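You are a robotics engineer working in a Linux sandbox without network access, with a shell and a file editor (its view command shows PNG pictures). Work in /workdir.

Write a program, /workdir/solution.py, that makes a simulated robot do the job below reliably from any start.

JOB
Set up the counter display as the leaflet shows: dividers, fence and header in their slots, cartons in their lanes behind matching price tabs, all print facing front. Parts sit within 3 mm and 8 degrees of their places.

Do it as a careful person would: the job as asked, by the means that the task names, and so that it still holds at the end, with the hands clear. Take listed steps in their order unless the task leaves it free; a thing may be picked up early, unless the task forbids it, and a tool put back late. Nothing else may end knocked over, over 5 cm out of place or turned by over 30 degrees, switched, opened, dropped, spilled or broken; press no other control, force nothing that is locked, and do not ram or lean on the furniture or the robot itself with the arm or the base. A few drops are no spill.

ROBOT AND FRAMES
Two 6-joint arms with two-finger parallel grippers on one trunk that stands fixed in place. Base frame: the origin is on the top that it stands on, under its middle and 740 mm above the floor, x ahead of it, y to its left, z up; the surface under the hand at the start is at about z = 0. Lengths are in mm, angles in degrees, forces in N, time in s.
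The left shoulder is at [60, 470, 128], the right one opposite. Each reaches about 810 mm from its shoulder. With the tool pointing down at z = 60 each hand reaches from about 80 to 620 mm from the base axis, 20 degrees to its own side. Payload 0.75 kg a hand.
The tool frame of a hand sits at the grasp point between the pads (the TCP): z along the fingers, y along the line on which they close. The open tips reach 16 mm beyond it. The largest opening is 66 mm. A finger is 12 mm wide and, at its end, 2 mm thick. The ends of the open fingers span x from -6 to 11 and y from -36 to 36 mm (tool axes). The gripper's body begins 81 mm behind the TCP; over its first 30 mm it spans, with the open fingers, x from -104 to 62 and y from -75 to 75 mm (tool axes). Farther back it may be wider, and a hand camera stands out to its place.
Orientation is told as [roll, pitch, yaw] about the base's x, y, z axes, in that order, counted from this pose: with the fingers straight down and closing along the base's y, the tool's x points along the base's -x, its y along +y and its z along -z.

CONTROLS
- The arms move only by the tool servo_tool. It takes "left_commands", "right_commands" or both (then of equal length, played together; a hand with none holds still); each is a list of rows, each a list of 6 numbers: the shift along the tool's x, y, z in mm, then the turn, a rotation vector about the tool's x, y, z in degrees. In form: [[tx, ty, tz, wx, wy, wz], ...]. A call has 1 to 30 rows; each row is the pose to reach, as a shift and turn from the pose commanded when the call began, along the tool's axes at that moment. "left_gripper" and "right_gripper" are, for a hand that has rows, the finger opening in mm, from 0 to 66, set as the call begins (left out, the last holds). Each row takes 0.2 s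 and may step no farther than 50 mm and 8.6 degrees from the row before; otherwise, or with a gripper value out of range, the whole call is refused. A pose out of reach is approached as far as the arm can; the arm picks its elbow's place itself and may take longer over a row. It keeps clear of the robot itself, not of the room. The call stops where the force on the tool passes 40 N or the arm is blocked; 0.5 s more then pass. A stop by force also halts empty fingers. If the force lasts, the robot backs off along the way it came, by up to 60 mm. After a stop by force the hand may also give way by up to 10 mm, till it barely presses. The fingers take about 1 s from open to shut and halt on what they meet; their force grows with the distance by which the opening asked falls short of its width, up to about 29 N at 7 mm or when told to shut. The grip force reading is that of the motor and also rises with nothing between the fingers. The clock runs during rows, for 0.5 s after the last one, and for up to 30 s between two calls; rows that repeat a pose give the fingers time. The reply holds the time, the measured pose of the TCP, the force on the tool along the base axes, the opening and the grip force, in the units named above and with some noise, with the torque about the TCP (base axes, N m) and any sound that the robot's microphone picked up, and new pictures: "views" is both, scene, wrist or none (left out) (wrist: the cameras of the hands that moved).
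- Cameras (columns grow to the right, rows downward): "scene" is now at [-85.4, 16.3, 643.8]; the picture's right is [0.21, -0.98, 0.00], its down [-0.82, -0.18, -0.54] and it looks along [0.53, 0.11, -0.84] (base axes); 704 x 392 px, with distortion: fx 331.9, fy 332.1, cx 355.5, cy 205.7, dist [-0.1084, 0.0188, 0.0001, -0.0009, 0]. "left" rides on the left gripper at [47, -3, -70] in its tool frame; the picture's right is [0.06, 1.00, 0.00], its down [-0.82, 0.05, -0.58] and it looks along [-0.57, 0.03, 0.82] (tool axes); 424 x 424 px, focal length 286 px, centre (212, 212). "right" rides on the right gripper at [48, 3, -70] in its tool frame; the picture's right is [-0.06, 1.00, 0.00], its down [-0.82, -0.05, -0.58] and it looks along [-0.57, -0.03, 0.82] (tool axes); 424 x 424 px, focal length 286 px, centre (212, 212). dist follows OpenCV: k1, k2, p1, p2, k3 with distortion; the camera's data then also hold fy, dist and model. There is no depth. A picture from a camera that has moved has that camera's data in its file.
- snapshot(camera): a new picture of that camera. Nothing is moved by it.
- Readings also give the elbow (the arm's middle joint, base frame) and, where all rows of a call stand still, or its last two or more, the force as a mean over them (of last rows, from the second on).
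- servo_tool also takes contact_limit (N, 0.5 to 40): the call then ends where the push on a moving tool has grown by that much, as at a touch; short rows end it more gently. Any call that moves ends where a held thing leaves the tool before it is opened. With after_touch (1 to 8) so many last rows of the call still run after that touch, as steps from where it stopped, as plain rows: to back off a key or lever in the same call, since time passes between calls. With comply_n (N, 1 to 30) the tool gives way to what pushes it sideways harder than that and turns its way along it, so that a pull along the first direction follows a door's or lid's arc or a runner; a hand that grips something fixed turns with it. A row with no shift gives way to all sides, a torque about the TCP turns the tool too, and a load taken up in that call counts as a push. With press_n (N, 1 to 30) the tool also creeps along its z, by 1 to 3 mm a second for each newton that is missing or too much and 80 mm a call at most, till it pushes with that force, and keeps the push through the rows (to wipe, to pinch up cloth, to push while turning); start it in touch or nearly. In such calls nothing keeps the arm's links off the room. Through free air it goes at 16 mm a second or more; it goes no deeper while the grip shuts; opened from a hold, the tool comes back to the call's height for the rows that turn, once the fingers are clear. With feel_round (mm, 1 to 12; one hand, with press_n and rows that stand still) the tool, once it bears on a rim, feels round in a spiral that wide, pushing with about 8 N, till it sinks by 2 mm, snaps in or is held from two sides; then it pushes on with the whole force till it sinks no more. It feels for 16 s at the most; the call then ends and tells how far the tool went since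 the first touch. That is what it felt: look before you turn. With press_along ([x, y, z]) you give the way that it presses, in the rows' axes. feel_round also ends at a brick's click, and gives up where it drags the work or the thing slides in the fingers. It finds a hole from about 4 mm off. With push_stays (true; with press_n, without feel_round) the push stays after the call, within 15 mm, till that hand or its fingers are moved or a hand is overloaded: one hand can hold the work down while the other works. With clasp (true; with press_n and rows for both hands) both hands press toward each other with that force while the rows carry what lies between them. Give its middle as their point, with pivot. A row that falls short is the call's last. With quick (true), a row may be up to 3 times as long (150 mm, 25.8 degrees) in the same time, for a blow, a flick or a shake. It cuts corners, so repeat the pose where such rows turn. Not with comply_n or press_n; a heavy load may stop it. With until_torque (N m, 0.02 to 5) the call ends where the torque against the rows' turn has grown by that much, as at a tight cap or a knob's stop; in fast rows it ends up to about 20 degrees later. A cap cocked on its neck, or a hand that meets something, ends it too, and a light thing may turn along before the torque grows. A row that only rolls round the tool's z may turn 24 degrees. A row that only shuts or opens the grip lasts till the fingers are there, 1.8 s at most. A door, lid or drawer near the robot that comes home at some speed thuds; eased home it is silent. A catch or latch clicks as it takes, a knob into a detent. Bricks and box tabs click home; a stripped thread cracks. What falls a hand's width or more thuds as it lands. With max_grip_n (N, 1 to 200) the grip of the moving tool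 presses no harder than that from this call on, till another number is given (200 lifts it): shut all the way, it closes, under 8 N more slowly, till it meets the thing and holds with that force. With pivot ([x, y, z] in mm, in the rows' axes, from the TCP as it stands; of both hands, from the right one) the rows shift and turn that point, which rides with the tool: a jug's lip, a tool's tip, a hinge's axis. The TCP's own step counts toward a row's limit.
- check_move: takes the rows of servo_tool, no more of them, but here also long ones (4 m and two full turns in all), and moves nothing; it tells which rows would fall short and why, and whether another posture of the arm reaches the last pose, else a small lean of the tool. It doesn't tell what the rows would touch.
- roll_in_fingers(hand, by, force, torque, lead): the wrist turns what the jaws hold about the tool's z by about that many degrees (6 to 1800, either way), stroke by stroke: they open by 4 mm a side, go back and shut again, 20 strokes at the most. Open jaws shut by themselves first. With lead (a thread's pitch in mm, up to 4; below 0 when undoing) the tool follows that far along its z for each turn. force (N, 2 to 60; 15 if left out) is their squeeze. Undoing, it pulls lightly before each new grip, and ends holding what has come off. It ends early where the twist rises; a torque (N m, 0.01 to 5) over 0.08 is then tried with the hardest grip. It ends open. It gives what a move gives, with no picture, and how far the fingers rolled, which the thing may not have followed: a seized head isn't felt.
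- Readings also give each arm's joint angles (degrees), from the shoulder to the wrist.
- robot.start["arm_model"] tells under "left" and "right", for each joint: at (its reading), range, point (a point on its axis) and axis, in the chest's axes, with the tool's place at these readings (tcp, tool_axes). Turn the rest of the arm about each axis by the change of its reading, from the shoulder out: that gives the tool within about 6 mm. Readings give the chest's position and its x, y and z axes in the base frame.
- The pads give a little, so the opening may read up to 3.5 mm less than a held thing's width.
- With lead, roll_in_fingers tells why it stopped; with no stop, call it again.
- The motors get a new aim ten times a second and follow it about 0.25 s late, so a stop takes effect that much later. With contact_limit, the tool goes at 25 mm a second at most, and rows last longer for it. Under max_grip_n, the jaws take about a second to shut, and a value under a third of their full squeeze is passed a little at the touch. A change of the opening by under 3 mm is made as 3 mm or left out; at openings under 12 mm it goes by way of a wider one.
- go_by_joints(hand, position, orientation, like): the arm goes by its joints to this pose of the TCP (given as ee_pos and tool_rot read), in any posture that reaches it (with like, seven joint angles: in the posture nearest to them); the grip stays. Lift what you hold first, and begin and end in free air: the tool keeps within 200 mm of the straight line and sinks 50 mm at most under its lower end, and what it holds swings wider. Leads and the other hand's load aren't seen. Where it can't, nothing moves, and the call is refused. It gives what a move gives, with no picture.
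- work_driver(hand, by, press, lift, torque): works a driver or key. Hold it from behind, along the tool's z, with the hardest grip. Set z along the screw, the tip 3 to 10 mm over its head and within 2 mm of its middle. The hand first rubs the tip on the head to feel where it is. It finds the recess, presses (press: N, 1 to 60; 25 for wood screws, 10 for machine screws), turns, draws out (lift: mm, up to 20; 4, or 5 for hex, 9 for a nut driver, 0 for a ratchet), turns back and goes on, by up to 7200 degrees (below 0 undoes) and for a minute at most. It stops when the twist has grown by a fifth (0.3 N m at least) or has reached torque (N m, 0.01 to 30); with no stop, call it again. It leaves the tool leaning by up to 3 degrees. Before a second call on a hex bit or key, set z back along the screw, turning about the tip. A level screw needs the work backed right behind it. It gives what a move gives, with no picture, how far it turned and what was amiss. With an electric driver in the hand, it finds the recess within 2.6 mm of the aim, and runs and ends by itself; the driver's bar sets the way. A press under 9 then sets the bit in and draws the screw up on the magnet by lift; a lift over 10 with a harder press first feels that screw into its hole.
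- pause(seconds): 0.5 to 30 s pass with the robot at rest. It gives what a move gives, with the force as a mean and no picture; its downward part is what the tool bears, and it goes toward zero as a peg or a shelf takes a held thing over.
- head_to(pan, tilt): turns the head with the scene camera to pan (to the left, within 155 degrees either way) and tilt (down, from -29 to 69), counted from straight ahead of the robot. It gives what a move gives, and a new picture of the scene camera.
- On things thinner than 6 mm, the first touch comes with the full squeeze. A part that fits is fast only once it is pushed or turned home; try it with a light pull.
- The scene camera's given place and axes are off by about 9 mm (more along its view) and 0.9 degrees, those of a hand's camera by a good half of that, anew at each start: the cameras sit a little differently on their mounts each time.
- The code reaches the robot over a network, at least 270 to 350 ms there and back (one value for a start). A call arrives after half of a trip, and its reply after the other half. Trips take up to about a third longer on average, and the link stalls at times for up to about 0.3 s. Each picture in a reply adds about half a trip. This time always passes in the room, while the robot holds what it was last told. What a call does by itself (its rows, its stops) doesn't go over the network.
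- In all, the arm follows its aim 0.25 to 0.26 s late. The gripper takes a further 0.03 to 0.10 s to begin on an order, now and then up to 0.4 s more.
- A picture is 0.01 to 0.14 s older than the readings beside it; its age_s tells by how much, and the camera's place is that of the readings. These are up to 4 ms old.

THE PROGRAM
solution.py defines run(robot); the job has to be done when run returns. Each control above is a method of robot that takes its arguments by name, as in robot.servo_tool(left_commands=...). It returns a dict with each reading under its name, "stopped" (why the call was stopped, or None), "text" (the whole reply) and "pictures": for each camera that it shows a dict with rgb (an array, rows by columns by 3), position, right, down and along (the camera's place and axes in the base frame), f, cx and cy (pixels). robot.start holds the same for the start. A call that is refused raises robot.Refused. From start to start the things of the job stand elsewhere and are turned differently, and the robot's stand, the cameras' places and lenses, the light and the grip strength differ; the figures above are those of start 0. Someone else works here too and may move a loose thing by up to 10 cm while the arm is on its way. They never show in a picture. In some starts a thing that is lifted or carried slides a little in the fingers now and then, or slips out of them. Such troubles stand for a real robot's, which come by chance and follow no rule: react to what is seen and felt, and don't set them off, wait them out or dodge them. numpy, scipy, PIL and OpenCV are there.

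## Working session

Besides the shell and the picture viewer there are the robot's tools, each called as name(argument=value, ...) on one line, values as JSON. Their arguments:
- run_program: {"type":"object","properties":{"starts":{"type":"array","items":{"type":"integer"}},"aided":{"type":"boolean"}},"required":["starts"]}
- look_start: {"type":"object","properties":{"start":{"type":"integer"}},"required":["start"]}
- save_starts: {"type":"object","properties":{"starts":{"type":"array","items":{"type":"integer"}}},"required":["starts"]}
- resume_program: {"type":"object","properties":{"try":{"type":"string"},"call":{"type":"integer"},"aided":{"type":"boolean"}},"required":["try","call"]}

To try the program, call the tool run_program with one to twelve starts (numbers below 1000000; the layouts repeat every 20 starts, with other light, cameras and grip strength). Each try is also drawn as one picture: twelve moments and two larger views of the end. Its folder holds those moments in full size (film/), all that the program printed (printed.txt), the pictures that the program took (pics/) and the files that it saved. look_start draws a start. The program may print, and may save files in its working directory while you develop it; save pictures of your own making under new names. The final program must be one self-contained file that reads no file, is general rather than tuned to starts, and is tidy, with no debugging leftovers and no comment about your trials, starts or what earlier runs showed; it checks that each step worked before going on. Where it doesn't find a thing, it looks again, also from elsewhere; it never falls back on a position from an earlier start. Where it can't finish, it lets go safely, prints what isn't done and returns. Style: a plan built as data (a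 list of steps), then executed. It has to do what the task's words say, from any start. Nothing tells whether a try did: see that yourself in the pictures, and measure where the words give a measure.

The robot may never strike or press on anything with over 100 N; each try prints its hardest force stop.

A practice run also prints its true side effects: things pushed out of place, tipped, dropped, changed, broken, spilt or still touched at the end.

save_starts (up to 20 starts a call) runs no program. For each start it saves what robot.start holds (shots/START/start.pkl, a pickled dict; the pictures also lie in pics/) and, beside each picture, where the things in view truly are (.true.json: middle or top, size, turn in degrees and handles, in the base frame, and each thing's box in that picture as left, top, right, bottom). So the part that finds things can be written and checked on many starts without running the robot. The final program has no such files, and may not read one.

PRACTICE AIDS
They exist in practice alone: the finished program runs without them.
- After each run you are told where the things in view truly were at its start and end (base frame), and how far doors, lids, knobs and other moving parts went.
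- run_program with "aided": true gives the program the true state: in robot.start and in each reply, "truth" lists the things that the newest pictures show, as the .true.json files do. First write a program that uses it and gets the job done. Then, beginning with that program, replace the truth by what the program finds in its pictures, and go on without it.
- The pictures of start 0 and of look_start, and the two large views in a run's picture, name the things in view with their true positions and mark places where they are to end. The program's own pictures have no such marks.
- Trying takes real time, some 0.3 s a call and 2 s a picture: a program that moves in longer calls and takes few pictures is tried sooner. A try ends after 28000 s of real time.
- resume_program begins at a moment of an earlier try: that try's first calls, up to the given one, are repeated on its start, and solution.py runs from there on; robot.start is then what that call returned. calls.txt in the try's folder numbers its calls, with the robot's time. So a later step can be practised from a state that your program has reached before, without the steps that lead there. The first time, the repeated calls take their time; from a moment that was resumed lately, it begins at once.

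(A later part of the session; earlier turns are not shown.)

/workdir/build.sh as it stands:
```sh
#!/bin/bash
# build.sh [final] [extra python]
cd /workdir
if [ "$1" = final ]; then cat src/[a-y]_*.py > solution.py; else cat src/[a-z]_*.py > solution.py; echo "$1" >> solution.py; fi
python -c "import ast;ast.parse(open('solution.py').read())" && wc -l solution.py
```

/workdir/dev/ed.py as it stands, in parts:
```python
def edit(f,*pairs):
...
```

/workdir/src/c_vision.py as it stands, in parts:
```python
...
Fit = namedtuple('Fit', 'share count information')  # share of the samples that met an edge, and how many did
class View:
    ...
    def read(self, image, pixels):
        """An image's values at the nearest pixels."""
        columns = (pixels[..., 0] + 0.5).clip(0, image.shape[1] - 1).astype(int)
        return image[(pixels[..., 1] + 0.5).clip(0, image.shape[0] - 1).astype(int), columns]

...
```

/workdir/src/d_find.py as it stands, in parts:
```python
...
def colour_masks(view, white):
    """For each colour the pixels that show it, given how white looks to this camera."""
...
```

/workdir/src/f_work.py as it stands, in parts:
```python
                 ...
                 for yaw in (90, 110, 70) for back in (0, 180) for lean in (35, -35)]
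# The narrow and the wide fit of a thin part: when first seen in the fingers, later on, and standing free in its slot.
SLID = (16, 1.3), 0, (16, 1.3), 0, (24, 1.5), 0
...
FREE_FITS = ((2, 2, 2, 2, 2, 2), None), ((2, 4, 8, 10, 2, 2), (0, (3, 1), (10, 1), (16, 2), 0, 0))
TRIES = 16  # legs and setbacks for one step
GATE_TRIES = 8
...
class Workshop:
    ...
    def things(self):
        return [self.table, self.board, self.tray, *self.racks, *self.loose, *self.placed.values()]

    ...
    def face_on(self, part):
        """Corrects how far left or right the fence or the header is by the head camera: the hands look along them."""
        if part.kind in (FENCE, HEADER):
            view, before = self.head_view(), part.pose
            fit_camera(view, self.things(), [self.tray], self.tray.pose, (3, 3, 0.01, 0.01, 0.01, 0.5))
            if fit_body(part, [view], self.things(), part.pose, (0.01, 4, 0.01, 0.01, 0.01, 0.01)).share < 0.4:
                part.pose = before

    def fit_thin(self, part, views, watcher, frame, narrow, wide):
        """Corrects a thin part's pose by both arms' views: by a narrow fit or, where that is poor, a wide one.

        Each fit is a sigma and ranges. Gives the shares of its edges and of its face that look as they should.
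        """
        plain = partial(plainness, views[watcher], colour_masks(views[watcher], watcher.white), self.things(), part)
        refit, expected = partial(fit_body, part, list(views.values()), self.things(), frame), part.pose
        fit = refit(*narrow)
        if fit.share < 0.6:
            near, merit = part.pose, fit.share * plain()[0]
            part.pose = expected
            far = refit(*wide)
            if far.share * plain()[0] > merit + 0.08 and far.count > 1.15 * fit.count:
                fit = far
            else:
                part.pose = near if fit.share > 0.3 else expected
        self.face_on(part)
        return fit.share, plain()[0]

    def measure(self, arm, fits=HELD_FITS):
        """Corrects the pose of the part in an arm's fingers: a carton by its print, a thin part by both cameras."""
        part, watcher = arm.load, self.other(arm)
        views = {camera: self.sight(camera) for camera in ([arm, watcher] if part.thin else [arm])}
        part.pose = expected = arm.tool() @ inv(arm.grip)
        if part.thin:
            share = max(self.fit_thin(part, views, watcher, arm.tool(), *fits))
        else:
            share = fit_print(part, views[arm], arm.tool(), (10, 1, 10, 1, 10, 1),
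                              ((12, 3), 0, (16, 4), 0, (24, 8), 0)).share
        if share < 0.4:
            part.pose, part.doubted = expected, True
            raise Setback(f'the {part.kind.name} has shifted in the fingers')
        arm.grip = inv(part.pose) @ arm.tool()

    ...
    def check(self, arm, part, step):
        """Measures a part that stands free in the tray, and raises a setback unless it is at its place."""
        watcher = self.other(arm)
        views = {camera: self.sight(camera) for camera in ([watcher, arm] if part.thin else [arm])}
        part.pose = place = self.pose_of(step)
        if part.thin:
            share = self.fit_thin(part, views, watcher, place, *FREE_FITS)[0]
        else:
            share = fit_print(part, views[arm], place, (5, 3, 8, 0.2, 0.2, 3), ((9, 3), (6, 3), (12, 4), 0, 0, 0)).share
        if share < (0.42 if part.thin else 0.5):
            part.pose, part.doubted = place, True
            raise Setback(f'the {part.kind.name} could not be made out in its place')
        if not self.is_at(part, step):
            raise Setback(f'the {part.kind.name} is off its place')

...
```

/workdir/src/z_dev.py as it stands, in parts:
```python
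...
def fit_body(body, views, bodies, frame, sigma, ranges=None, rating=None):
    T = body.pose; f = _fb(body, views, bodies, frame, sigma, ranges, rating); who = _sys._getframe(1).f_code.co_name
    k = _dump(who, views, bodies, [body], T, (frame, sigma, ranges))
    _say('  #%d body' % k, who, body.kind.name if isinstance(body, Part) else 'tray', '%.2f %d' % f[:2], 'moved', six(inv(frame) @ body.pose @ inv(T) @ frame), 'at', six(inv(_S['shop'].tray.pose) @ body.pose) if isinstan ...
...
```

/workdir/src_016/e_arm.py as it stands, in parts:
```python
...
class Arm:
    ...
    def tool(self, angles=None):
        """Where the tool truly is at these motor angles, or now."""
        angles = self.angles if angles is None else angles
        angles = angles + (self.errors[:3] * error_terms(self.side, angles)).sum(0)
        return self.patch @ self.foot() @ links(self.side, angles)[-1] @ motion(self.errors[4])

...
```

```bash
cd /workdir; cat src/e_arm.py src/z_dev.py; cat dev/across.py dev/dry.py
```

```text
# ---------------------------------------------------------------------------------------------------------- arms

SHOULDERS = {'left': (60, 470, 128), 'right': (60, -470, 128)}
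DOWN = turn('y', 180)  # the tool pointing down, with its camera toward the robot
JOINT_AXES = 'zyyzyz'  # waist, shoulder, elbow, forearm roll, wrist pitch, wrist roll
LOWEST, HIGHEST = np.array([-150, -85, 29, -100, 18, -168]), np.array([150, 65, 160, 100, 121, 168])
PLAY = np.array([0.16, 0.7, 0.3, 0.08, 0.08, 0.08])  # by how much a moving joint trails its command
WRIST = np.array([0, 0, -200])  # where its three axes meet, in the tool frame
OPEN = 66
FOREARM = [(-35, 35, -35, 35, -300, 30, 'black')]

# How far off an arm may be: joint zeros, joint gains, sag under weight, the pose of its foot and of its hand.
DOUBT = np.array([[3] * 6, [0.01] * 6, [0.01, 0.1, 0.2, 0.3, 0.2, 0.01], [20, 20, 1.5, 0.3, 0.3, 1],
                  [0.7, 0.7, 0.7, 0.3, 0.3, 0.3]])


def links(side, angles):
    """Poses of the six joints and of the tool."""
    poses = [shift(*SHOULDERS[side])]
    for axis, angle, offset in zip(JOINT_AXES, angles, (0, 0, (60, 0, 300), (0, 0, 300), 0, 0)):
        poses.append((poses[-1] @ shift(*offset) if offset else poses[-1]) @ turn(axis, angle))
    return poses[1:] + [poses[-1] @ shift(*-WRIST)]


def joint_angles(side, tool):
    """Angles that put the tool at a pose, or stretch the arm toward it."""
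    x, y, z = apply(tool, WRIST) - SHOULDERS[side]
    upper, crank = np.hypot(60, 300), np.arctan2(60, 300)
    reach = np.clip(norm([x, y, z]), 10, upper + 299.999)
    bend = np.arccos((reach ** 2 - upper ** 2 - 300 ** 2) / (600 * upper))
    lean = np.arctan2(np.hypot(x, y), z) - np.arccos((reach ** 2 + upper ** 2 - 300 ** 2) / (2 * upper * reach))
    waist, shoulder, elbow = np.degrees([np.arctan2(y, x), lean - crank, bend + crank])
    M = inv(turn('z', waist) @ turn('y', shoulder + elbow)) @ tool
    wrist = np.arctan2(M[1, 2], M[0, 2]), np.arccos(M[2, 2].clip(-1, 1)), np.arctan2(M[2, 1], -M[2, 0])
    return np.array([waist, shoulder, elbow, *np.degrees(wrist)])


def error_terms(side, angles):
    """What each joint's zero, gain and sag are multiplied by."""
    poses = links(side, angles)
    centres = np.array([(poses[1] + poses[2]) / 2, (poses[2] + poses[3]) / 2, poses[5] @ shift(0, 0, 80)])[:, :3, 3]
    torques = [np.cross((centres[first:] - T[:3, 3]).sum(0), (0, 0, -0.009)) @ T[:3, 'xyz'.index(axis)]
               for T, axis, first in zip(poses, JOINT_AXES, (0, 0, 1, 1, 2, 2))]
    return np.array([np.ones(6), angles - (0, 15, 80, 0, 80, 0), torques])


@lru_cache
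def hand_shell(gap):
    return Body(hand_boxes(gap), np.eye(4)).shell


def clearance(points, obstacles, limit=30):
    return min(body.distance(points, limit) for body in obstacles)


def width_in(part, grip):
    return part.kind.size[np.abs(grip[:3, 1]).argmax()]


class Arm:
    """One arm: its motors, a model of its errors learnt from pictures, and what it holds."""

    def __init__(self, robot, side):
        self.robot, self.side = robot, side
        self.inward = -1 if side == 'left' else 1
        self.note(robot.start)
        self.aim = self.reading  # the pose last commanded
        self.slack = np.zeros(6)  # command less reading, for joints in the middle of their play
        self.told_mount = self.mount = inv(self.reading) @ camera_pose(robot.start['pictures'][side])
        self.errors = np.zeros_like(DOUBT)
        self.patch = np.eye(4)  # what the model left over at the last sighting
        self.sightings = []
        self.white = None  # how its camera shows white
        self.load, self.grip = None, None  # the part held, and the tool's pose in that part's frame
        self.forearm = Body(FOREARM, np.eye(4)).shell

    def note(self, reply):
        roll, pitch, yaw = reply[self.side + '_tool_rot']
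        self.reading = shift(*reply[self.side + '_ee_pos']) @ turn('z', yaw) @ turn('y', pitch) @ turn('x', roll) @ DOWN
        self.angles = joint_angles(self.side, self.reading)
        self.gap, self.force = reply[self.side + '_finger_gap'], np.array(reply[self.side + '_ft_force'])

    # The model of its errors

    def foot(self):
        return shift(*SHOULDERS[self.side]) @ motion(self.errors[3]) @ inv(shift(*SHOULDERS[self.side]))

    def tool(self, angles=None):
        """Where the tool truly is at these motor angles, or now."""
        angles = self.angles if angles is None else angles
        angles = angles + (self.errors[:3] * error_terms(self.side, angles)).sum(0)
        return self.patch @ self.foot() @ links(self.side, angles)[-1] @ motion(self.errors[4])

    def solve(self, tool):
        """Motor angles that truly put the tool at a pose, or None if it is out of reach."""
        angles = joint_angles(self.side, inv(self.patch @ self.foot()) @ tool @ inv(motion(self.errors[4])))
        motors = angles - (self.errors[:3] * error_terms(self.side, angles - self.errors[0])).sum(0)
        return motors if angles[2] > 20 and ((motors > LOWEST) & (motors < HIGHEST)).all() else None

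    def learn(self, angles, tool, information):
        """Fits the model to all sightings of the tool; information is that of this one, in the tool's axes."""
        spread = inv(information + 1e-4 * np.eye(6)) + np.diag([0.3, 0.3, 0.3, 0.1, 0.1, 0.1]) ** 2
        self.sightings.append((angles, error_terms(self.side, angles), tool, inv(spread)))
        for _ in range(3 if len(self.sightings) < 12 else 1):
            normal, pull = np.diag(DOUBT.ravel() ** -2), -self.errors.ravel() / DOUBT.ravel() ** 2
            foot, hand = self.foot(), motion(self.errors[4])
            for motors, terms, seen, weight in self.sightings:
                poses = foot @ links(self.side, motors + (self.errors[:3] * terms).sum(0))
                back = inv(poses[-1] @ hand)
                turns = [(back @ T, 'xyz'.index(axis)) for T, axis in zip(poses, JOINT_AXES)]
                base = back @ foot @ shift(*SHOULDERS[self.side])
                turns += [(base, axis) for axis in range(3)]
                axes, points = (np.array([T[:3, axis if k else 3] for T, axis in turns]) for k in (1, 0))
                spins = np.c_[np.radians(np.cross(points, axes)), axes].T
                slopes = np.hstack([*(spins[:, :6] * row for row in terms), np.r_[base[:3, :3], np.zeros((3, 3))],
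                                    spins[:, 6:], np.eye(6)])
                miss = six(back @ seen)
                weight = weight / (1 + miss @ weight @ miss / 25) if len(self.sightings) > 12 else weight
                normal += slopes.T @ weight @ slopes
                pull += slopes.T @ weight @ miss
            self.errors += np.linalg.solve(normal, pull).reshape(DOUBT.shape)
        self.patch = motion(six(tool @ inv(self.tool(angles)) @ self.patch))

    # Its shape

    def bodies(self, angles=None):
        angles = self.angles if angles is None else angles
        return [Body(hand_boxes(self.gap), self.tool(angles)), Body(FOREARM, links(self.side, angles)[3])]

    def points(self, angles, gap, load=None, grip=None):
        """Points all over the hand, the forearm and a load."""
        tool = self.tool(angles)
        points = [apply(tool, hand_shell(round(gap))), apply(links(self.side, angles)[3], self.forearm)]
        return np.vstack(points + ([apply(tool @ inv(grip), load.shell)] if load else []))

    def picture(self):
        picture = self.robot.snapshot(camera=self.side)['pictures'][self.side]
        self.reading = camera_pose(picture) @ inv(self.told_mount)
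        self.angles = joint_angles(self.side, self.reading)
        return picture

    def view(self, picture, angles=None):
        """A picture of the hand's camera, placed where the model has that camera."""
        view = View(picture, self.tool(angles) @ self.mount)
        hide_fingers(view, self.mount, self.gap)
        return view

    def aimed(self, turned, point, distance):
        """The tool's pose, turned as given, from which its camera looks at a point."""
        return shift(*point - apply(turned @ self.mount, np.array([0, 0, distance]))) @ turned

    # Its moves

    def send(self, poses, **options):
        """Commands tool poses, as the motors read them, row by row."""
        while poses:
            rows = [six(inv(self.aim) @ pose) for pose in poses[:30]]
            rows = list(itertools.takewhile(lambda row: norm(row[3:]) < 165, rows))
            try:
                reply = self.robot.servo_tool(**{self.side + '_commands': np.array(rows).tolist()}, **options)
            except self.robot.Refused as refusal:
                raise Setback(f'a move was refused: {refusal}')
            self.note(reply)
            self.aim, poses = poses[len(rows) - 1], poses[len(rows):]
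            trouble = reply['stopped'] or next((key for key in reply if 'out of reach' in key), None)
            if trouble:
                self.aim = self.reading
            if self.load:
                part, part.pose = self.load, self.tool() @ inv(self.grip)
                if 'left the tool' in str(trouble) or self.gap < 0.3 * width_in(part, self.grip):
                    self.load = None
                    raise Slip(part)
            if trouble:
                raise Setback(f'the {self.side} arm stopped: {trouble}')

    def commands(self, waypoints, pace, ease=False):
        """Poses that lead the joints through waypoints at about pace mm a row, ahead of them by their play."""
        poses, here = [], self.angles
        for there in waypoints:
            distance, angle = apart(links(self.side, here)[-1], links(self.side, there)[-1])
            count = max(distance / pace, angle / 7, np.abs(there - here).max() / 7) * (1.6 if ease else 1)
            shares = np.linspace(0, 1, int(count) + 2)[1:]
            shares = (1 - np.cos(np.pi * shares)) / 2 if ease else shares
            lead = self.slack + PLAY * np.clip((there - here) / 0.05, -1, 1)
            poses += [links(self.side, here + share * (there - here) + lead)[-1] for share in shares]
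            here = there
        filled = [self.aim]
        for pose in poses:
            step = six(inv(filled[-1]) @ pose)
            count = int(max(norm(step[:3]) / 46, norm(step[3:]) / 8)) + 1
            filled += [filled[-1] @ motion(step * (i + 1) / count) for i in range(count)]
        return filled[1:]

    def move(self, waypoints, pace, ease=False, free=True, **options):
        """Goes through waypoints of motor angles; a move through free air also tells about the joints' slack."""
        before = ([self.angles] + waypoints)[-2]
        self.send(self.commands(waypoints, pace, ease), **options)
        if free and norm(self.force) < 10:
            lead = joint_angles(self.side, self.aim) - self.angles - PLAY * np.sign(waypoints[-1] - before)
            self.slack += 0.5 * (lead - self.slack) * (np.abs(waypoints[-1] - before) > 0.05)

    def line(self, goal):
        """Waypoints along the straight way to a pose."""
        start = self.tool()
        step = six(inv(start) @ goal)
        count = int(norm(step[:3]) / 20) + 1
        waypoints = [self.solve(start @ motion(step * (i + 1) / count)) for i in range(count)]
        if any(angles is None for angles in waypoints):
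            raise Setback(f"a place is out of the {self.side} arm's reach")
        return waypoints

    def glide(self, goal, pace=4.0, free=True):
        """Goes slowly and straight to a pose."""
        self.move(self.line(goal), pace, free=free)

    def settle(self, goal, within, tries=4):
        """Glides to a pose and corrects till the tool is within so much of it sideways."""
        for _ in range(tries):
            self.glide(goal, 3)
            off = (self.tool() - goal)[:3, 3]
            if off[2] > 3 and self.force[2] > 10:
                raise Setback(f'the {self.side} hand met something on its way down')
            if np.hypot(*off[:2]) < within and abs(off[2]) < 1.5:
                return

    def feel(self, goal, quick, slow):
        """Creeps to a pose while the wrist sways by two rotation vectors, so that a part finds past a rim."""
        poses = self.commands(self.line(goal), max(apart(self.tool(), goal)[0], 0.1) / 59)
        shares = np.linspace(0, 1, len(poses))[:, None]
        turns = np.sin(42 * shares) * quick + np.sin(15.7 * shares) * slow
        turns *= np.minimum(0.4 + shares, 12 * (1 - shares)).clip(0, 1)
        self.send(list(poses @ shift(*WRIST) @ motion(np.c_[0 * turns, turns]) @ shift(*-WRIST)))

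    def set_gap(self, gap, force=200, rows=1):
        self.send([self.aim] * rows, **{self.side + '_gripper': gap, 'max_grip_n': force})

    def raised(self, angles, height):
        """Motor angles with the tool straight above at a height, drawn in as far as the arm's reach needs."""
        tool = self.tool(angles)
        toward = np.r_[SHOULDERS[self.side][:2] - tool[:2, 3], 0]
        for share in np.arange(0, 0.4, 0.02):
            found = self.solve(shift(*share * toward) @ up(tool, height - tool[2, 3]))
            if found is not None:
                return found
        return angles

    def travel(self, goal, obstacles, margin=14, least=5, **options):
        """Goes to a pose by the lowest way that keeps the hand and its load clear, by the margin if it can."""
        start, end = self.angles, self.solve(goal)
        if end is None:
            raise Setback(f"a place is out of the {self.side} arm's reach")
        gap = max(self.gap, options.get(self.side + '_gripper', 0))

        def room(angles):
            return clearance(self.points(angles, gap, self.load, self.grip), obstacles, margin)

        def tightest(a, b, need):
            count = int(max(apart(self.tool(a), self.tool(b))[0] / 14, np.abs(b - a).max() / 5)) + 2
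            spare = 0
            for angles in np.linspace(a, b, count)[1:-1]:
                spare = min(spare, room(angles) - need)
                if spare < least - margin:
                    break
            return spare

        def ways():
            yield [start, end]
            top = max(self.tool(start)[2, 3], goal[2, 3])
            for rise in (0, 20, 45, 75, 110, 150, 200):
                yield [self.raised(start, top + rise), self.raised(end, top + rise)]
            a, b = (self.raised(angles, max(top, 220)) for angles in (start, end))
            for share in (0.7, 0.4):  # the wrist turns while the arm is swung outward
                yield [a, a * (share, 1, 1, 1, 1, 1), b * (share, 1, 1, 1, 1, 1), b]

        first, last, best = room(start) - 2, room(end) - 2, (-np.inf, None)
        for index, way in enumerate(ways()):
            near = index == 0 and apart(self.tool(start), goal)[0] < 80
            spare = min(*(tightest(a, b, min(first, last) if near else margin) for a, b in zip(way, way[1:])),
                        tightest(start, way[0], first), tightest(way[-1], end, last))
            if spare > best[0]:
                best = spare, way + [end]
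            if spare >= 0:
                break
        if best[0] < least - margin:
            raise Setback(f'no clear way for the {self.side} arm')
        waypoints = [b for a, b in zip([start] + best[1], best[1]) if np.abs(b - a).max() > 0.3] or [end]
        self.move(waypoints, 40, ease=True, **options)




# ======== development tail ========
import pickle as _pk, time as _time, copy as _copy, os as _os, sys as _sys, traceback as _tb
np.set_printoptions(precision=2, suppress=True, linewidth=200)
_S = dict(n=0, t=0.0, shop=None, k=0, cpu=_time.process_time())
_log = open('trace.txt', 'w', buffering=1)
def _say(*a): print('[%d %.0fs]' % (_S['n'], _S['t']), *a, file=_log)
class _Proxy:
    def __init__(s, r): s._r = r; s.start = r.start; s.Refused = r.Refused
    def __getattr__(s, name):
        def f(**kw):
            r = getattr(s._r, name)(**kw); _S['n'] += 1; _S['t'] = r.get('time_s', _S['t'])
            extra = {k: v for k, v in r.items() if not k.startswith(('left', 'right', 'chest', 'head', 'time', 'text', 'pictures', 'truth')) and v}
            extra.pop('stops so far', 0)
            if extra: _say('REPLY', extra)
            if 'time_s' in r: _S['last'] = r
            return r
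        return f
def _light(b): return dict(low=b.low, high=b.high, colours=b.colours, pose=b.pose.copy(), kind=getattr(b, 'kind', None) and b.kind.name)
def _dump(tag, views, bodies, target, before, args):
    _S['k'] += 1; _os.makedirs('fits', exist_ok=True)
    _pk.dump(dict(tag=tag, n=_S['n'], views=[dict(pose=v.pose, focal=v.focal, centre=v.centre, free=np.packbits(v.free), png=cv2.imencode('.png', v.image.clip(0, 255).round().astype(np.uint8))[1]) for v in views],
                  bodies=[_light(b) for b in bodies], target=[bodies.index(b) for b in target], before=before, args=args), open('fits/%03d.pkl' % _S['k'], 'wb'))
    return _S['k']
_fb, _fc = fit_body, fit_camera
def fit_body(body, views, bodies, frame, sigma, ranges=None, rating=None):
    T = body.pose; f = _fb(body, views, bodies, frame, sigma, ranges, rating); who = _sys._getframe(1).f_code.co_name
    k = _dump(who, views, bodies, [body], T, (frame, sigma, ranges))
    _say('  #%d body' % k, who, body.kind.name if isinstance(body, Part) else 'tray', '%.2f %d' % f[:2], 'moved', six(inv(frame) @ body.pose @ inv(T) @ frame), 'at', six(inv(_S['shop'].tray.pose) @ body.pose) if isinstance(body, Part) else six(body.pose)); return f
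_fp = fit_print
def fit_print(body, view, frame, sigma, ranges):
    T = body.pose; f = _fp(body, view, frame, sigma, ranges); who = _sys._getframe(1).f_code.co_name
    k = _dump(who, [view], _S['shop'].things(), [body], T, (frame, sigma, ranges))
    _say('  #%d body' % k, who, body.kind.name, 'P%.2f' % f[0], 'moved', six(inv(frame) @ body.pose @ inv(T) @ frame), 'at', six(inv(_S['shop'].tray.pose) @ body.pose)); return f
def fit_camera(view, bodies, wanted, frame, sigma, ranges=None):
    T = view.pose; f = _fc(view, bodies, wanted, frame, sigma, ranges); who = _sys._getframe(1).f_code.co_name
    k = _dump(who, [view], bodies, wanted, T, (frame, sigma, ranges))
    _say('  #%d cam' % k, who, '%.2f %d' % f[:2], six(inv(frame) @ view.pose @ inv(T) @ frame)); return f
def _wrap(cls, name, after):
    old = getattr(cls, name)
    def new(self, *a, **k):
        r = old(self, *a, **k); after(self, r, *a, **k); return r
    setattr(cls, name, new)
def _off(arm, goal): return np.r_[(arm.tool() - goal)[:3, 3], six(arm.tool() @ inv(goal))[3:]]
def _force(arm): return np.array(_S['last'][arm.side + '_ft_force'])
_wrap(Arm, 'settle', lambda s, r, goal, *a, **k: _say('  settle', s.side, _off(s, goal)))
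_wrap(Arm, 'feel', lambda s, r, goal, *a, **k: _say('  feel', s.side, _off(s, goal), 'F', _force(s)))
_wrap(Arm, 'glide', lambda s, r, goal, *a, **k: k.get('free', True) or _say('  glide', s.side, _off(s, goal), 'F', _force(s)))
_wrap(Arm, 'set_gap', lambda s, r, *a, **k: _say('  gap', s.side, a, s.gap, _S['last'][s.side + '_grip_force']))
_wrap(Workshop, 'calibrate', lambda s, r, arm: _say('calibrated', arm.side, len(arm.sightings), arm.errors.round(2).tolist(), 'slack', arm.slack))
_wrap(Workshop, 'plan_leg', lambda s, r, part, step: _say('LEG', part.kind.name, r and (r.arm.side, 'final' if r.stop is step else s.pose_of(r.stop)[:3, 3], round(r.cost), 'yaw %.0f tilt %.0f' % (np.degrees(np.arctan2(-r.grip[0, 1], r.grip[1, 1])), np.degrees(np.arcsin(r.grip[2, 0])))), 'cpu %.0f' % (_time.process_time() - _S['cpu'])))
_wrap(Workshop, '__init__', lambda s, r, robot: _S.update(shop=s))
_si = Setback.__init__
def _plain(o, seen):
    if isinstance(o, (Body, Arm, Workshop)):
        if id(o) not in seen:
            seen[id(o)] = d = {'_class': type(o).__name__}
            d.update({k: _plain(v, seen) for k, v in o.__dict__.items() if k not in ('robot', 'rims', 'shell', 'leg')})
        return seen[id(o)]
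    if isinstance(o, Step): return ('Step', PLAN.index(o))
    if isinstance(o, Kind): return ('Kind', o.name)
    if isinstance(o, (list, tuple)): return (list if isinstance(o, list) else tuple)(_plain(x, seen) for x in o)
    if isinstance(o, dict): return {_plain(k, seen): _plain(v, seen) for k, v in o.items()}
    return o
def _save(name): _pk.dump(_plain(_S['shop'], {}), open(name, 'wb'))
def _setback(s, *a): _si(s, *a); _say('SETBACK', *a); _save('shop%d.pkl' % _S['n'])
_wrap(Workshop, 'forget', lambda s, r, part: _say('FORGET', part.kind.name, part.pose[:3, 3], _sys._getframe(2).f_code.co_name))
_wrap(Workshop, 'accept', lambda s, r, part, step: _say('PLACED', PLAN.index(step), part.kind.name, six(inv(s.pose_of(step)) @ part.pose)))
_ff, _nf = fit_fallen, name_faces
def fit_fallen(part, looks, others):
    looks = list(looks); T = part.pose; r = _ff(part, looks, others)
    k = _dump('fallen', [v for v, _ in looks], others + [part], [part], T, None)
    _say('  #%d fallen' % k, part.kind.name, '%.2f' % r, len(looks), part.pose[:3, 3], part.pose[:3, :3].T.round(2).tolist()); return r
def name_faces(part, looks, bodies):
    _nf(part, looks, bodies); _say('  faces', part.pose[:3, :3].T.round(2).tolist())
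_wrap(Workshop, 'righting_leg', lambda s, r, part: _say('RIGHT', part.kind.name, r.arm.side, round(r.cost), r.stop[:3, 3], r.stop[:3, 2], 'tool z', (part.pose @ r.grip)[:3, 2]))
_wrap(Workshop, 'inspect', lambda s, r, part: _say('INSPECTED', part.kind.name, part.pose[:3, 3], part.pose[:3, :3].T.round(2).tolist()))
_wrap(Workshop, 'lifting_leg', lambda s, r, part: _say('LIFT', r.part.kind.name, r.arm.side, round(r.cost), r.stop is None or r.stop[:3, 3], r.grip[:3, 3], r.grip[:3, 1], len(s.misses)))
_wrap(Workshop, 'hold_out', lambda s, r, arm: _say('HELD OUT', arm.side, arm.gap))
_wrap(Workshop, 'pick', lambda s, r, leg: _say('PICKED', leg.part.kind.name, leg.arm.side, leg.arm.gap, leg.stop is None))
_ps = print_side
def print_side(*a):
    r = _ps(*a); _say('  print side', r); return r
_wrap(Workshop, 'look_around', lambda s, r: _save('shop%d.pkl' % _S['n']))
Setback.__init__ = _setback
_run = run
def run(robot):
    t = _time.time()
    try: _run(_Proxy(robot))
    finally:
        print('cpu %.0f real %.0f' % (_time.process_time() - _S['cpu'], _time.time() - t))
        _pk.dump(dict(tray=_S['shop'].tray.pose, arms=[(a.side, a.sightings, a.errors, a.mount) for a in _S['shop'].arms]), open('state.pkl', 'wb'))
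from fits import *
import re
for d0 in sorted(sum((glob.glob('/workdir/runs/%03d_*'%int(r)) for r in sys.argv[1:]),[])):
    r='%d.%s'%(int(d0[14:17]),d0.split('start')[1]); out=[]
    shops=sorted(int(f.split('shop')[1][:-4]) for f in glob.glob(d0+'/shop*.pkl')); w=load_shop(r,shops[-1]); whites={a.side:a.white for a in w.arms}
    for l in open(d0+'/trace.txt'):
        if 'PICKED' in l: arm=l.split()[-3]; stage=0
        m=re.match(r'\[(\d+) .*#(\d+) body fit_thin ([a-z ]+) ([\d.]+) (\d+)',l)
        if m and not stage and m[3] in('divider','header'):
            stage=1; d,views,bodies,tg=load_fit(r,int(m[2])); p=tg[0]; frame=d['args'][0]; old=p.pose; p.pose=d['before']
            f=fit_body(p,views,bodies,frame,*FIRST_FITS[0]); s=apart(old,p.pose)
            c=plainness(views[1],colour_masks(views[1],whites['left' if arm=='right' else 'right']),bodies,p)[0]
            out.append('%s%s %.2f>%.2f %.1f/%.1f c%.1f'%(m[3][0],arm[0],float(m[4]),f.share,*s,c))
    print(r,' | '.join(out))
from fits import *
G = globals(); import lib; L = lib.__dict__
OFF = lambda s: {0:(0,0),9:(0,0),12:(50,-100),13:(50,0),17:(50,0)}.get(s % 20,(50,-50))
class Fake:
    class Refused(Exception): pass
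def make(s):
    d, parts = shot(s % 20); r = Fake(); r.start = d
    w = Workshop(r); off = OFF(s)
    for b in (w.tray,w.board,w.table,w.leaflet): b.pose = shift(295.3+off[0],5+off[1],FLOOR)
    parts.append(Part(LIGHTS, shift(340+off[0],174+off[1],41)))
    w.loose = parts
    if s > 100: parts[8].pose = shift(-38, 1, 0) @ parts[8].pose
    for p in parts:
        p.faced = True
        if p.thin: p.rack = Body(rack_boxes(p), p.pose); w.racks.append(p.rack)
    return w
LOG = []
def send(self, poses, **o):
    if self.side + '_gripper' in o: self.gap = o[self.side + '_gripper']
    for p in poses[::2] + poses[-1:]:
        self.aim = self.reading = p; self.angles = joint_angles(self.side, p)
        if self.load: self.load.pose = self.tool() @ inv(self.grip)
        if W.other(self): LOG.append(clearance(self.points(self.angles, self.gap, self.load, self.grip), W.other(self).bodies(), 30))
    W.rows += len(poses) + 4
Arm.send = send
def set_gap(self, gap, force=200, rows=1): self.gap = gap or W.width
Arm.set_gap = set_gap
Arm.picture = lambda self: self.robot.start['pictures'][self.side]
L['PLAY'] = np.zeros(6)
L['fit_body'] = lambda *a, **k: Fit(1, 100, np.eye(6))
Workshop.look_around = lambda self: [self.park(a) for a in sorted(self.arms, key=lambda arm: arm.tool()[1, 3] * arm.inward)]
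Workshop.sight = lambda self, arm: None
Workshop.survey = lambda self, *a: None
Workshop.face_on = lambda self, p: None
Workshop.locate = lambda *a: True
def wrap(cls, name, before=None, after=None):
    old = getattr(cls, name)
    def new(self, *a, **k):
        if before: before(self, *a, **k)
        r = old(self, *a, **k)
        if after: after(self, r, *a, **k)
        return r
    setattr(cls, name, new)
def gd(g): return 'y%.0f t%.0f' % (np.degrees(np.arctan2(-g[0, 1], g[1, 1])), np.degrees(np.arcsin(g[2, 0])))
L['fit_print'] = lambda *a, **k: Fit(1, 100, np.eye(6))
L['learn_print'] = lambda part, v: setattr(part, 'prints', 1)
Workshop.inspect = lambda w, p: setattr(p, 'doubted', False)
def on_pick(w, leg):
    part = leg.part
    w.width = width_in(part, leg.grip)
    print(' | %s %s %s c%.0f %s' % (part.kind.name[:3], leg.arm.side[0], gd(leg.grip), leg.cost, '' if isinstance(leg.stop, Step) else 'AIR' if leg.stop is None else leg.stop[:2, 3].round()), end='')
wrap(Workshop, 'pick', on_pick)
0 and wrap(Workshop, 'watch', after=lambda w, r, a, *k: print(' | watch', a.tool()[:3, 3].round(), gd(a.tool()), end=''))
if __name__ == '__main__':
  for s in map(int, sys.argv[1:]):
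    W = make(s); W.rows = 0; LOG.clear(); t = time.time(); print('\nlayout', s, end='')
    for a in W.arms: a.send([shift(260, -420 * a.inward, 240) @ DOWN])
    W.ready = True; W.work(PLAN); W.finish(); print('\n  placed', len(W.placed), end='')
    print('\n  arm-arm %.0f rows %d cpu %.0f' % (min(LOG), W.rows, time.time() - t))
```

```bash
cd /workdir; sed -n 580,626p src/f_work.py; cd dev; cat ed.py fits.py tr; time python across.py 18
```

```text
        if part.prints:
            view = arm.view(arm.picture())
            self.locate(part, view, arm, (2, 1, 2, 0.05, 0.05, 0.5))
            learn_print(part, view)
        arm.load, arm.grip, part.rack, self.leg = part, inv(part.pose) @ arm.tool(), None, leg
        part.doubted, self.misses = fallen, []
        if giver:
            self.let_go(giver, giver.tool() @ shift(0, 0, -40))
        else:
            arm.glide(up(arm.tool(), 30), free=False)

    def hold_out(self, arm):
        """Shows the part in an arm's fingers to the other hand, with its top edge up."""
        goals = [pose @ arm.grip for pose in PASSING_POSES]
        goals = [goal for goal in goals if goal[1:3, 2] @ (arm.inward, -1) > 1.2 and arm.solve(goal) is not None]
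        if not goals:
            raise Setback(f'the {arm.load.kind.name} cannot be passed on')
        self.travel(arm, goals[self.setbacks % len(goals)], margin=30)

    def hand_over(self, giver, step):
        """Passes a part that is held by its edges to the other hand, which takes it by its faces."""
        part, taker = giver.load, self.other(giver)
        self.park(taker)
        self.hold_out(giver)
        if part.marks and giver.grip[0, 2] < 0:  # its print was underneath
            view = self.look_at(taker, part, turn_of(part.pose @ leaned(0, 0)))
            name_faces(part, [(view, colour_masks(view, taker.white))], self.scene(taker))
            giver.grip = inv(part.pose) @ giver.tool()
            if part.pose[2, 2] < 0:
                self.park(taker)
                self.hold_out(giver)
        leg = self.plan_leg(part, step)
        if not leg:
            raise Setback(f'the {part.kind.name} cannot be taken over')
        self.pick(leg)

    # Putting it in its place

    def watch(self, watcher, part, poses, angles):
        """Takes the free hand to where its camera best sees a part at the last of its poses, held at these angles."""
        worker = self.other(watcher)
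        ghosts = [Part(part.kind, pose) for pose in poses]
        busy = self.obstacles(part) + ghosts + [body for q in angles for body in worker.bodies(q)]
        bodies = [body for body in self.things() if body is not part] + [ghosts[-1]] + worker.bodies(angles[-1])
        point = 0.7 * poses[-1][:3, 3] + 0.3 * self.tray.pose[:3, 3]
        best = (0, None)
        for yaw, tilt, distance in itertools.product((10, 30, 50, 70), (5, 20, 35), (220, 260, 310, 370)):
def edit(f,*pairs):
    f='/workdir/src/'+f if '/' not in f else f
    s=open(f).read()
    for a,b in pairs:
        if isinstance(a,tuple):
            assert s.count(a[0])==1,(s.count(a[0]),a[0])
            i=s.index(a[0]); j=s.index(a[1],i) if a[1] else len(s); s=s[:i]+b+s[j:]
        else:
            assert s.count(a)==1,(s.count(a),a)
            s=s.replace(a,b)
    open(f,'w').write(s)
from lib import *
def run_dir(r): return glob.glob("/workdir/runs/%03d_start%s" % (int(str(r).split(".")[0]), (str(r).split(".") + ["*"])[1]))[0]
OLD = {(150,146,130):'table',(62,80,106):'mat',(160,122,75):'wood',(215,215,208):'white',(86,90,92):'grey',(48,48,46):'black'}
OLD = {k: COLOURS[v] for k, v in OLD.items()}
def tags(r): return [(int(m[0]), m[1], m[2]) for m in __import__('re').findall(r'#(\d+) (?:cam|body) (\w+) (.*)', open(run_dir(r) + '/trace.txt').read())]
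def pics(r, side, n=99):
    out = []
    for f in sorted(glob.glob(run_dir(r) + f'/pics/*_{side}.json'))[1:n + 1]:
        p = json.load(open(f)); p['rgb'] = cv2.imread(f[:-4] + 'png')[..., ::-1]; out.append(p)
    return out
def load_fit(r, k):
    d = pickle.load(open(f'{run_dir(r)}/fits/{k:03d}.pkl', 'rb'))
    views = []
    for v in d['views']:
        V = View.__new__(View); V.pose, V.focal, V.centre = v['pose'], v['focal'], v['centre']
        V.image = cv2.imdecode(v['png'], 1).astype(np.float32); V.free = np.unpackbits(v['free'])[:V.image[..., 0].size].reshape(V.image.shape[:2]); views.append(V)
    bodies = []
    for b in d['bodies']:
        if b['kind']: B = Part([k for k in SURVEY_ORDER if k.name == b['kind']][0], b['pose'])
        else:
            B = Body.__new__(Body); B.low, B.high, B.colours, B.pose = b['low'], b['high'], np.array([OLD.get(tuple(c), c) for c in b['colours']], float), b['pose']
        bodies.append(B)
    return d, views, bodies, [bodies[i] for i in d['target']]
def load_shop(r, n):
    seen = {}
    def build(o):
        if isinstance(o, dict) and '_class' in o:
            if id(o) not in seen:
                cls = globals()[o['_class']]; seen[id(o)] = x = cls.__new__(cls)
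                x.__dict__.update({k: build(v) for k, v in o.items() if k != '_class'})
            return seen[id(o)]
        if isinstance(o, tuple) and len(o) == 2 and isinstance(o[0], str) and o[0] == 'Step': return PLAN[o[1]]
        if isinstance(o, tuple) and len(o) == 2 and isinstance(o[0], str) and o[0] == 'Kind': return [k for k in SURVEY_ORDER if k.name == o[1]][0]
        if isinstance(o, (list, tuple)): return type(o)(build(x) for x in o)
        if isinstance(o, dict): return {build(k): build(v) for k, v in o.items()}
        return o
    w = build(pickle.load(open(f'{run_dir(r)}/shop{n}.pkl', 'rb'))); w.robot = type('R', (), dict(start=shot(0)[0]))
    return w
#!/bin/bash
# tr RUN.START  -> compact trace
r=${1%.*}; s=${1#*.}
grep -v 'calibrat\|  gap ' /workdir/runs/$(printf %03d $r)_start$s/trace.txt | sed 's/  */ /g; s/\[ /[/g; s/ \]/]/g; s/\(\.[0-9]\)[0-9]\([] ]\)/\1\2/g' | cut -c1-${2:-150}
18.200 dr 0.91>0.91 0.0/0.0 c0.9 | dr 0.78>0.80 0.1/0.2 c1.0 | dr 0.81>0.79 0.5/0.7 c1.0 | dr 0.90>0.92 0.4/0.6 c1.0 | hr 0.76>0.69 1.0/0.5 c1.0
18.201 dr 0.87>0.87 0.0/0.0 c1.0 | dr 0.92>0.92 0.2/0.3 c1.0 | dr 0.91>0.90 0.2/0.3 c1.0 | dr 0.88>0.88 0.3/0.3 c1.0 | hr 0.57>0.58 0.0/0.2 c0.9 | hr 0.66>0.67 0.1/0.3 c1.0
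18.203 dr 0.82>0.83 0.2/0.2 c1.0 | dr 0.74>0.67 3.3/2.0 c1.0 | dr 0.75>0.74 3.2/1.9 c1.0 | dr 0.72>0.65 3.0/1.9 c1.0 | hr 0.72>0.71 0.1/0.1 c1.0
18.204 dr 0.94>0.95 0.0/0.0 c1.0 | dr 0.88>0.91 0.1/0.4 c1.0 | dr 0.87>0.88 0.1/0.2 c1.0 | dr 0.92>0.90 0.4/0.8 c1.0 | hr 0.81>0.81 0.1/0.0 c0.9
18.205 dr 0.99>0.99 0.0/0.1 c1.0 | dr 0.74>0.78 0.6/0.7 c1.0 | dr 0.89>0.89 0.5/0.6 c1.0 | dr 0.75>0.77 0.2/0.3 c1.0 | hr 0.74>0.74 0.1/0.1 c1.0
18.209 dr 0.96>0.98 0.2/0.2 c1.0 | dr 0.89>0.89 0.0/0.1 c1.0 | dr 0.90>0.90 0.3/0.3 c0.9 | dr 0.72>0.73 0.0/0.1 c1.0 | hr 0.76>0.78 0.1/0.1 c1.0
18.211 dr 0.62>0.81 0.3/0.6 c1.0 | dr 0.69>0.68 0.2/0.0 c1.0 | dr 0.77>0.77 0.0/0.0 c1.0 | dr 0.74>0.74 0.0/0.1 c1.0 | hr 0.68>0.68 0.1/0.1 c1.0
18.212 dr 0.83>0.83 0.0/0.1 c1.0 | dr 0.73>0.71 0.1/0.2 c1.0 | dr 0.88>0.90 0.1/0.1 c1.0 | dr 0.83>0.83 0.0/0.1 c1.0
18.213 dr 0.91>0.87 0.1/0.3 c0.9 | dr 0.82>0.81 0.0/0.2 c1.0 | dr 0.84>0.86 0.4/0.4 c1.0 | dr 0.82>0.83 0.2/0.8 c1.0 | hr 0.63>0.57 0.6/0.7 c1.0
18.214 dr 0.94>0.94 0.0/0.1 c1.0 | dr 0.85>0.84 0.4/0.4 c1.0 | dr 0.81>0.82 0.5/0.5 c1.0 | dr 0.80>0.78 0.5/0.5 c1.0 | hr 0.83>0.84 0.2/0.1 c1.0
18.216 dr 0.89>0.99 0.8/1.6 c1.0 | dr 0.92>0.91 0.4/0.7 c1.0 | dr 0.85>0.91 0.5/0.9 c1.0 | dr 0.86>0.92 0.8/1.3 c1.0
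18.218 dr 0.96>0.96 0.0/0.1 c1.0 | dr 0.92>0.91 0.2/0.3 c1.0 | dr 0.86>0.86 0.0/0.1 c1.0 | dr 0.97>0.97 0.1/0.2 c1.0 | hr 0.73>0.74 0.1/0.0 c1.0
real	0m13.733s
user	0m12.613s
sys	0m0.505s
```

```bash
cd /workdir/dev; python - <<'EOF'
from ed import edit
edit('f_work.py',
(("# The narrow and the wide fit of a thin part", "TRIES = 16"),
'''# Ever wider fits of a thin part, each a sigma and the ranges of a search: when it is first seen in the fingers,
# later on, and when it stands free in its slot.
SLID = (16, 1.3), 0, (16, 1.3), 0, (24, 1.5), 0
HELD_FITS = ((4, 0.7, 3, 0.2, 3, 0.3), None), ((10, 0.7, 10, 0.2, 10, 0.3), SLID)
FIRST_FITS = (HELD_FITS[0], ((4, 1.5, 3, 0.5, 3, 1.5), ((4, 2), (2.1, 0.7), (4, 2), 0, (6, 3), (2, 1))),
              ((10, 1.5, 10, 0.5, 10, 1.5), SLID))
FREE_FITS = ((2, 2, 2, 2, 2, 2), None), ((2, 4, 8, 10, 2, 2), (0, (3, 1), (10, 1), (16, 2), 0, 0))
'''),
(("    def fit_thin(", "    def measure("),
'''    def fit_thin(self, part, views, watcher, frame, fits):
        """Corrects a thin part's pose by both arms' views; a wider fit has to do clearly better than a narrower one.

        Gives the shares of its edges and of its face that look as they should.
        """
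        plain = partial(plainness, views[watcher], colour_masks(views[watcher], watcher.white), self.things(), part)
        expected, best, merit, pose = part.pose, Fit(0, -1, None), -1, part.pose
        for sigma, ranges in fits:
            if best.share < 0.6:
                part.pose = expected
                fit = fit_body(part, list(views.values()), self.things(), frame, sigma, ranges)
                if fit.share * plain()[0] > merit + 0.08 and fit.count > 1.15 * best.count:
                    best, merit, pose = fit, fit.share * plain()[0], part.pose
        part.pose = pose if best.share > 0.3 else expected
        self.face_on(part)
        return best.share, plain()[0]

'''),
("self.fit_thin(part, views, watcher, arm.tool(), *fits)", "self.fit_thin(part, views, watcher, arm.tool(), fits)"),
("self.fit_thin(part, views, watcher, place, *FREE_FITS)", "self.fit_thin(part, views, watcher, place, FREE_FITS)"),
)
s=open('dry.py').read()
s=s.replace("Workshop.face_on = lambda self, p: None","Workshop.face_on = lambda self, p: None\nWorkshop.fit_thin = lambda *a: (1, 1)")
open('dry.py','w').write(s)
EOF
cd /workdir; ./build.sh ""; cd dev; head -12 lib.py; time python dry.py 0 12 | cut -c1-900
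```

```text
2030 solution.py
import glob, pickle, sys, time, json, copy
exec(compile(''.join(open(f).read() for f in sorted(glob.glob('/workdir/src/[a-y]_*.py'))), 'main', 'exec'))
sys.path.insert(0, '/workdir/dev')
from util import sheet
np.set_printoptions(precision=2, suppress=True, linewidth=200)
def draw(v, bodies, wanted=None, scale=2, step=3):
    E = v.edges(bodies, wanted or bodies, step)
    im = cv2.resize(np.clip((v.image.clip(0) / 255.) ** 0.75 * 255 * np.where(v.free, 1, 0.6)[..., None], 0, 255).astype(np.uint8), None, fx=scale, fy=scale, interpolation=cv2.INTER_CUBIC)
    for u in E.pixels: cv2.circle(im, tuple((((u + 0.5) * scale - 0.5) * 8).round().astype(int)), 5, (0, 255, 0), -1, cv2.LINE_AA, 3)
    return im
NAMED={'lane divider':DIVIDER,'front fence':FENCE,'header panel':HEADER,'orange price tab':ORANGE_TAB,'teal price tab':TEAL_TAB,'purple price tab':PURPLE_TAB,'peg carton':PEGS,'straw carton':STRAWS,'tea light carton':LIGHTS}
def true_parts(things):

layout 0 | div r y90 t38 c21  | div r y90 t20 c6  | div r y-90 t-20 c6  | div r y-90 t-20 c8  | fen r y90 t-0 c11  | pur l y-90 t-0 c22  | tea l y-90 t-0 c21  | ora l y-90 t10 c39  | tea l y180 t38 c23  | tea l y-0 t-20 c19  | tea l y-0 t-20 c24  | peg l y-0 t-0 c10  | peg l y-0 t-0 c10  | peg l y-0 t-0 c11  | str l y-0 t-20 c6  | str l y-0 t-0 c0  | hea r y90 t-30 c9 
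  placed 17
  arm-arm 19 rows 3890 cpu 16

layout 12 | div r y-90 t-10 c5  | div r y-90 t-10 c5  | div r y-90 t-10 c5  | div r y-90 t-10 c5  | fen r y90 t-0 c14  | pur r y90 t-10 c28  | tea l y-90 t-20 c39  | ora l y-90 t-10 c26  | tea l y-0 t-0 c40 [170.   0.] | tea r y-0 t-0 c10  | tea l y-0 t-0 c40 [170.   0.] | tea r y-0 t-0 c10  | tea l y-0 t-0 c40 [170.   0.] | tea r y-0 t-0 c10  | peg l y180 t38 c27  | peg l y180 t30 c20  | peg l y-0 t-20 c42  | str l y-0 t-0 c30 [160.   0.] | str r y-0 t-0 c0  | str l y-0 t-0 c30 [160.   0.] | str r y-0 t-0 c0  | hea r y90 t-20 c6 
  placed 17
  arm-arm 23 rows 4503 cpu 21
real	0m37.551s
user	0m36.818s
sys	0m0.176s
```

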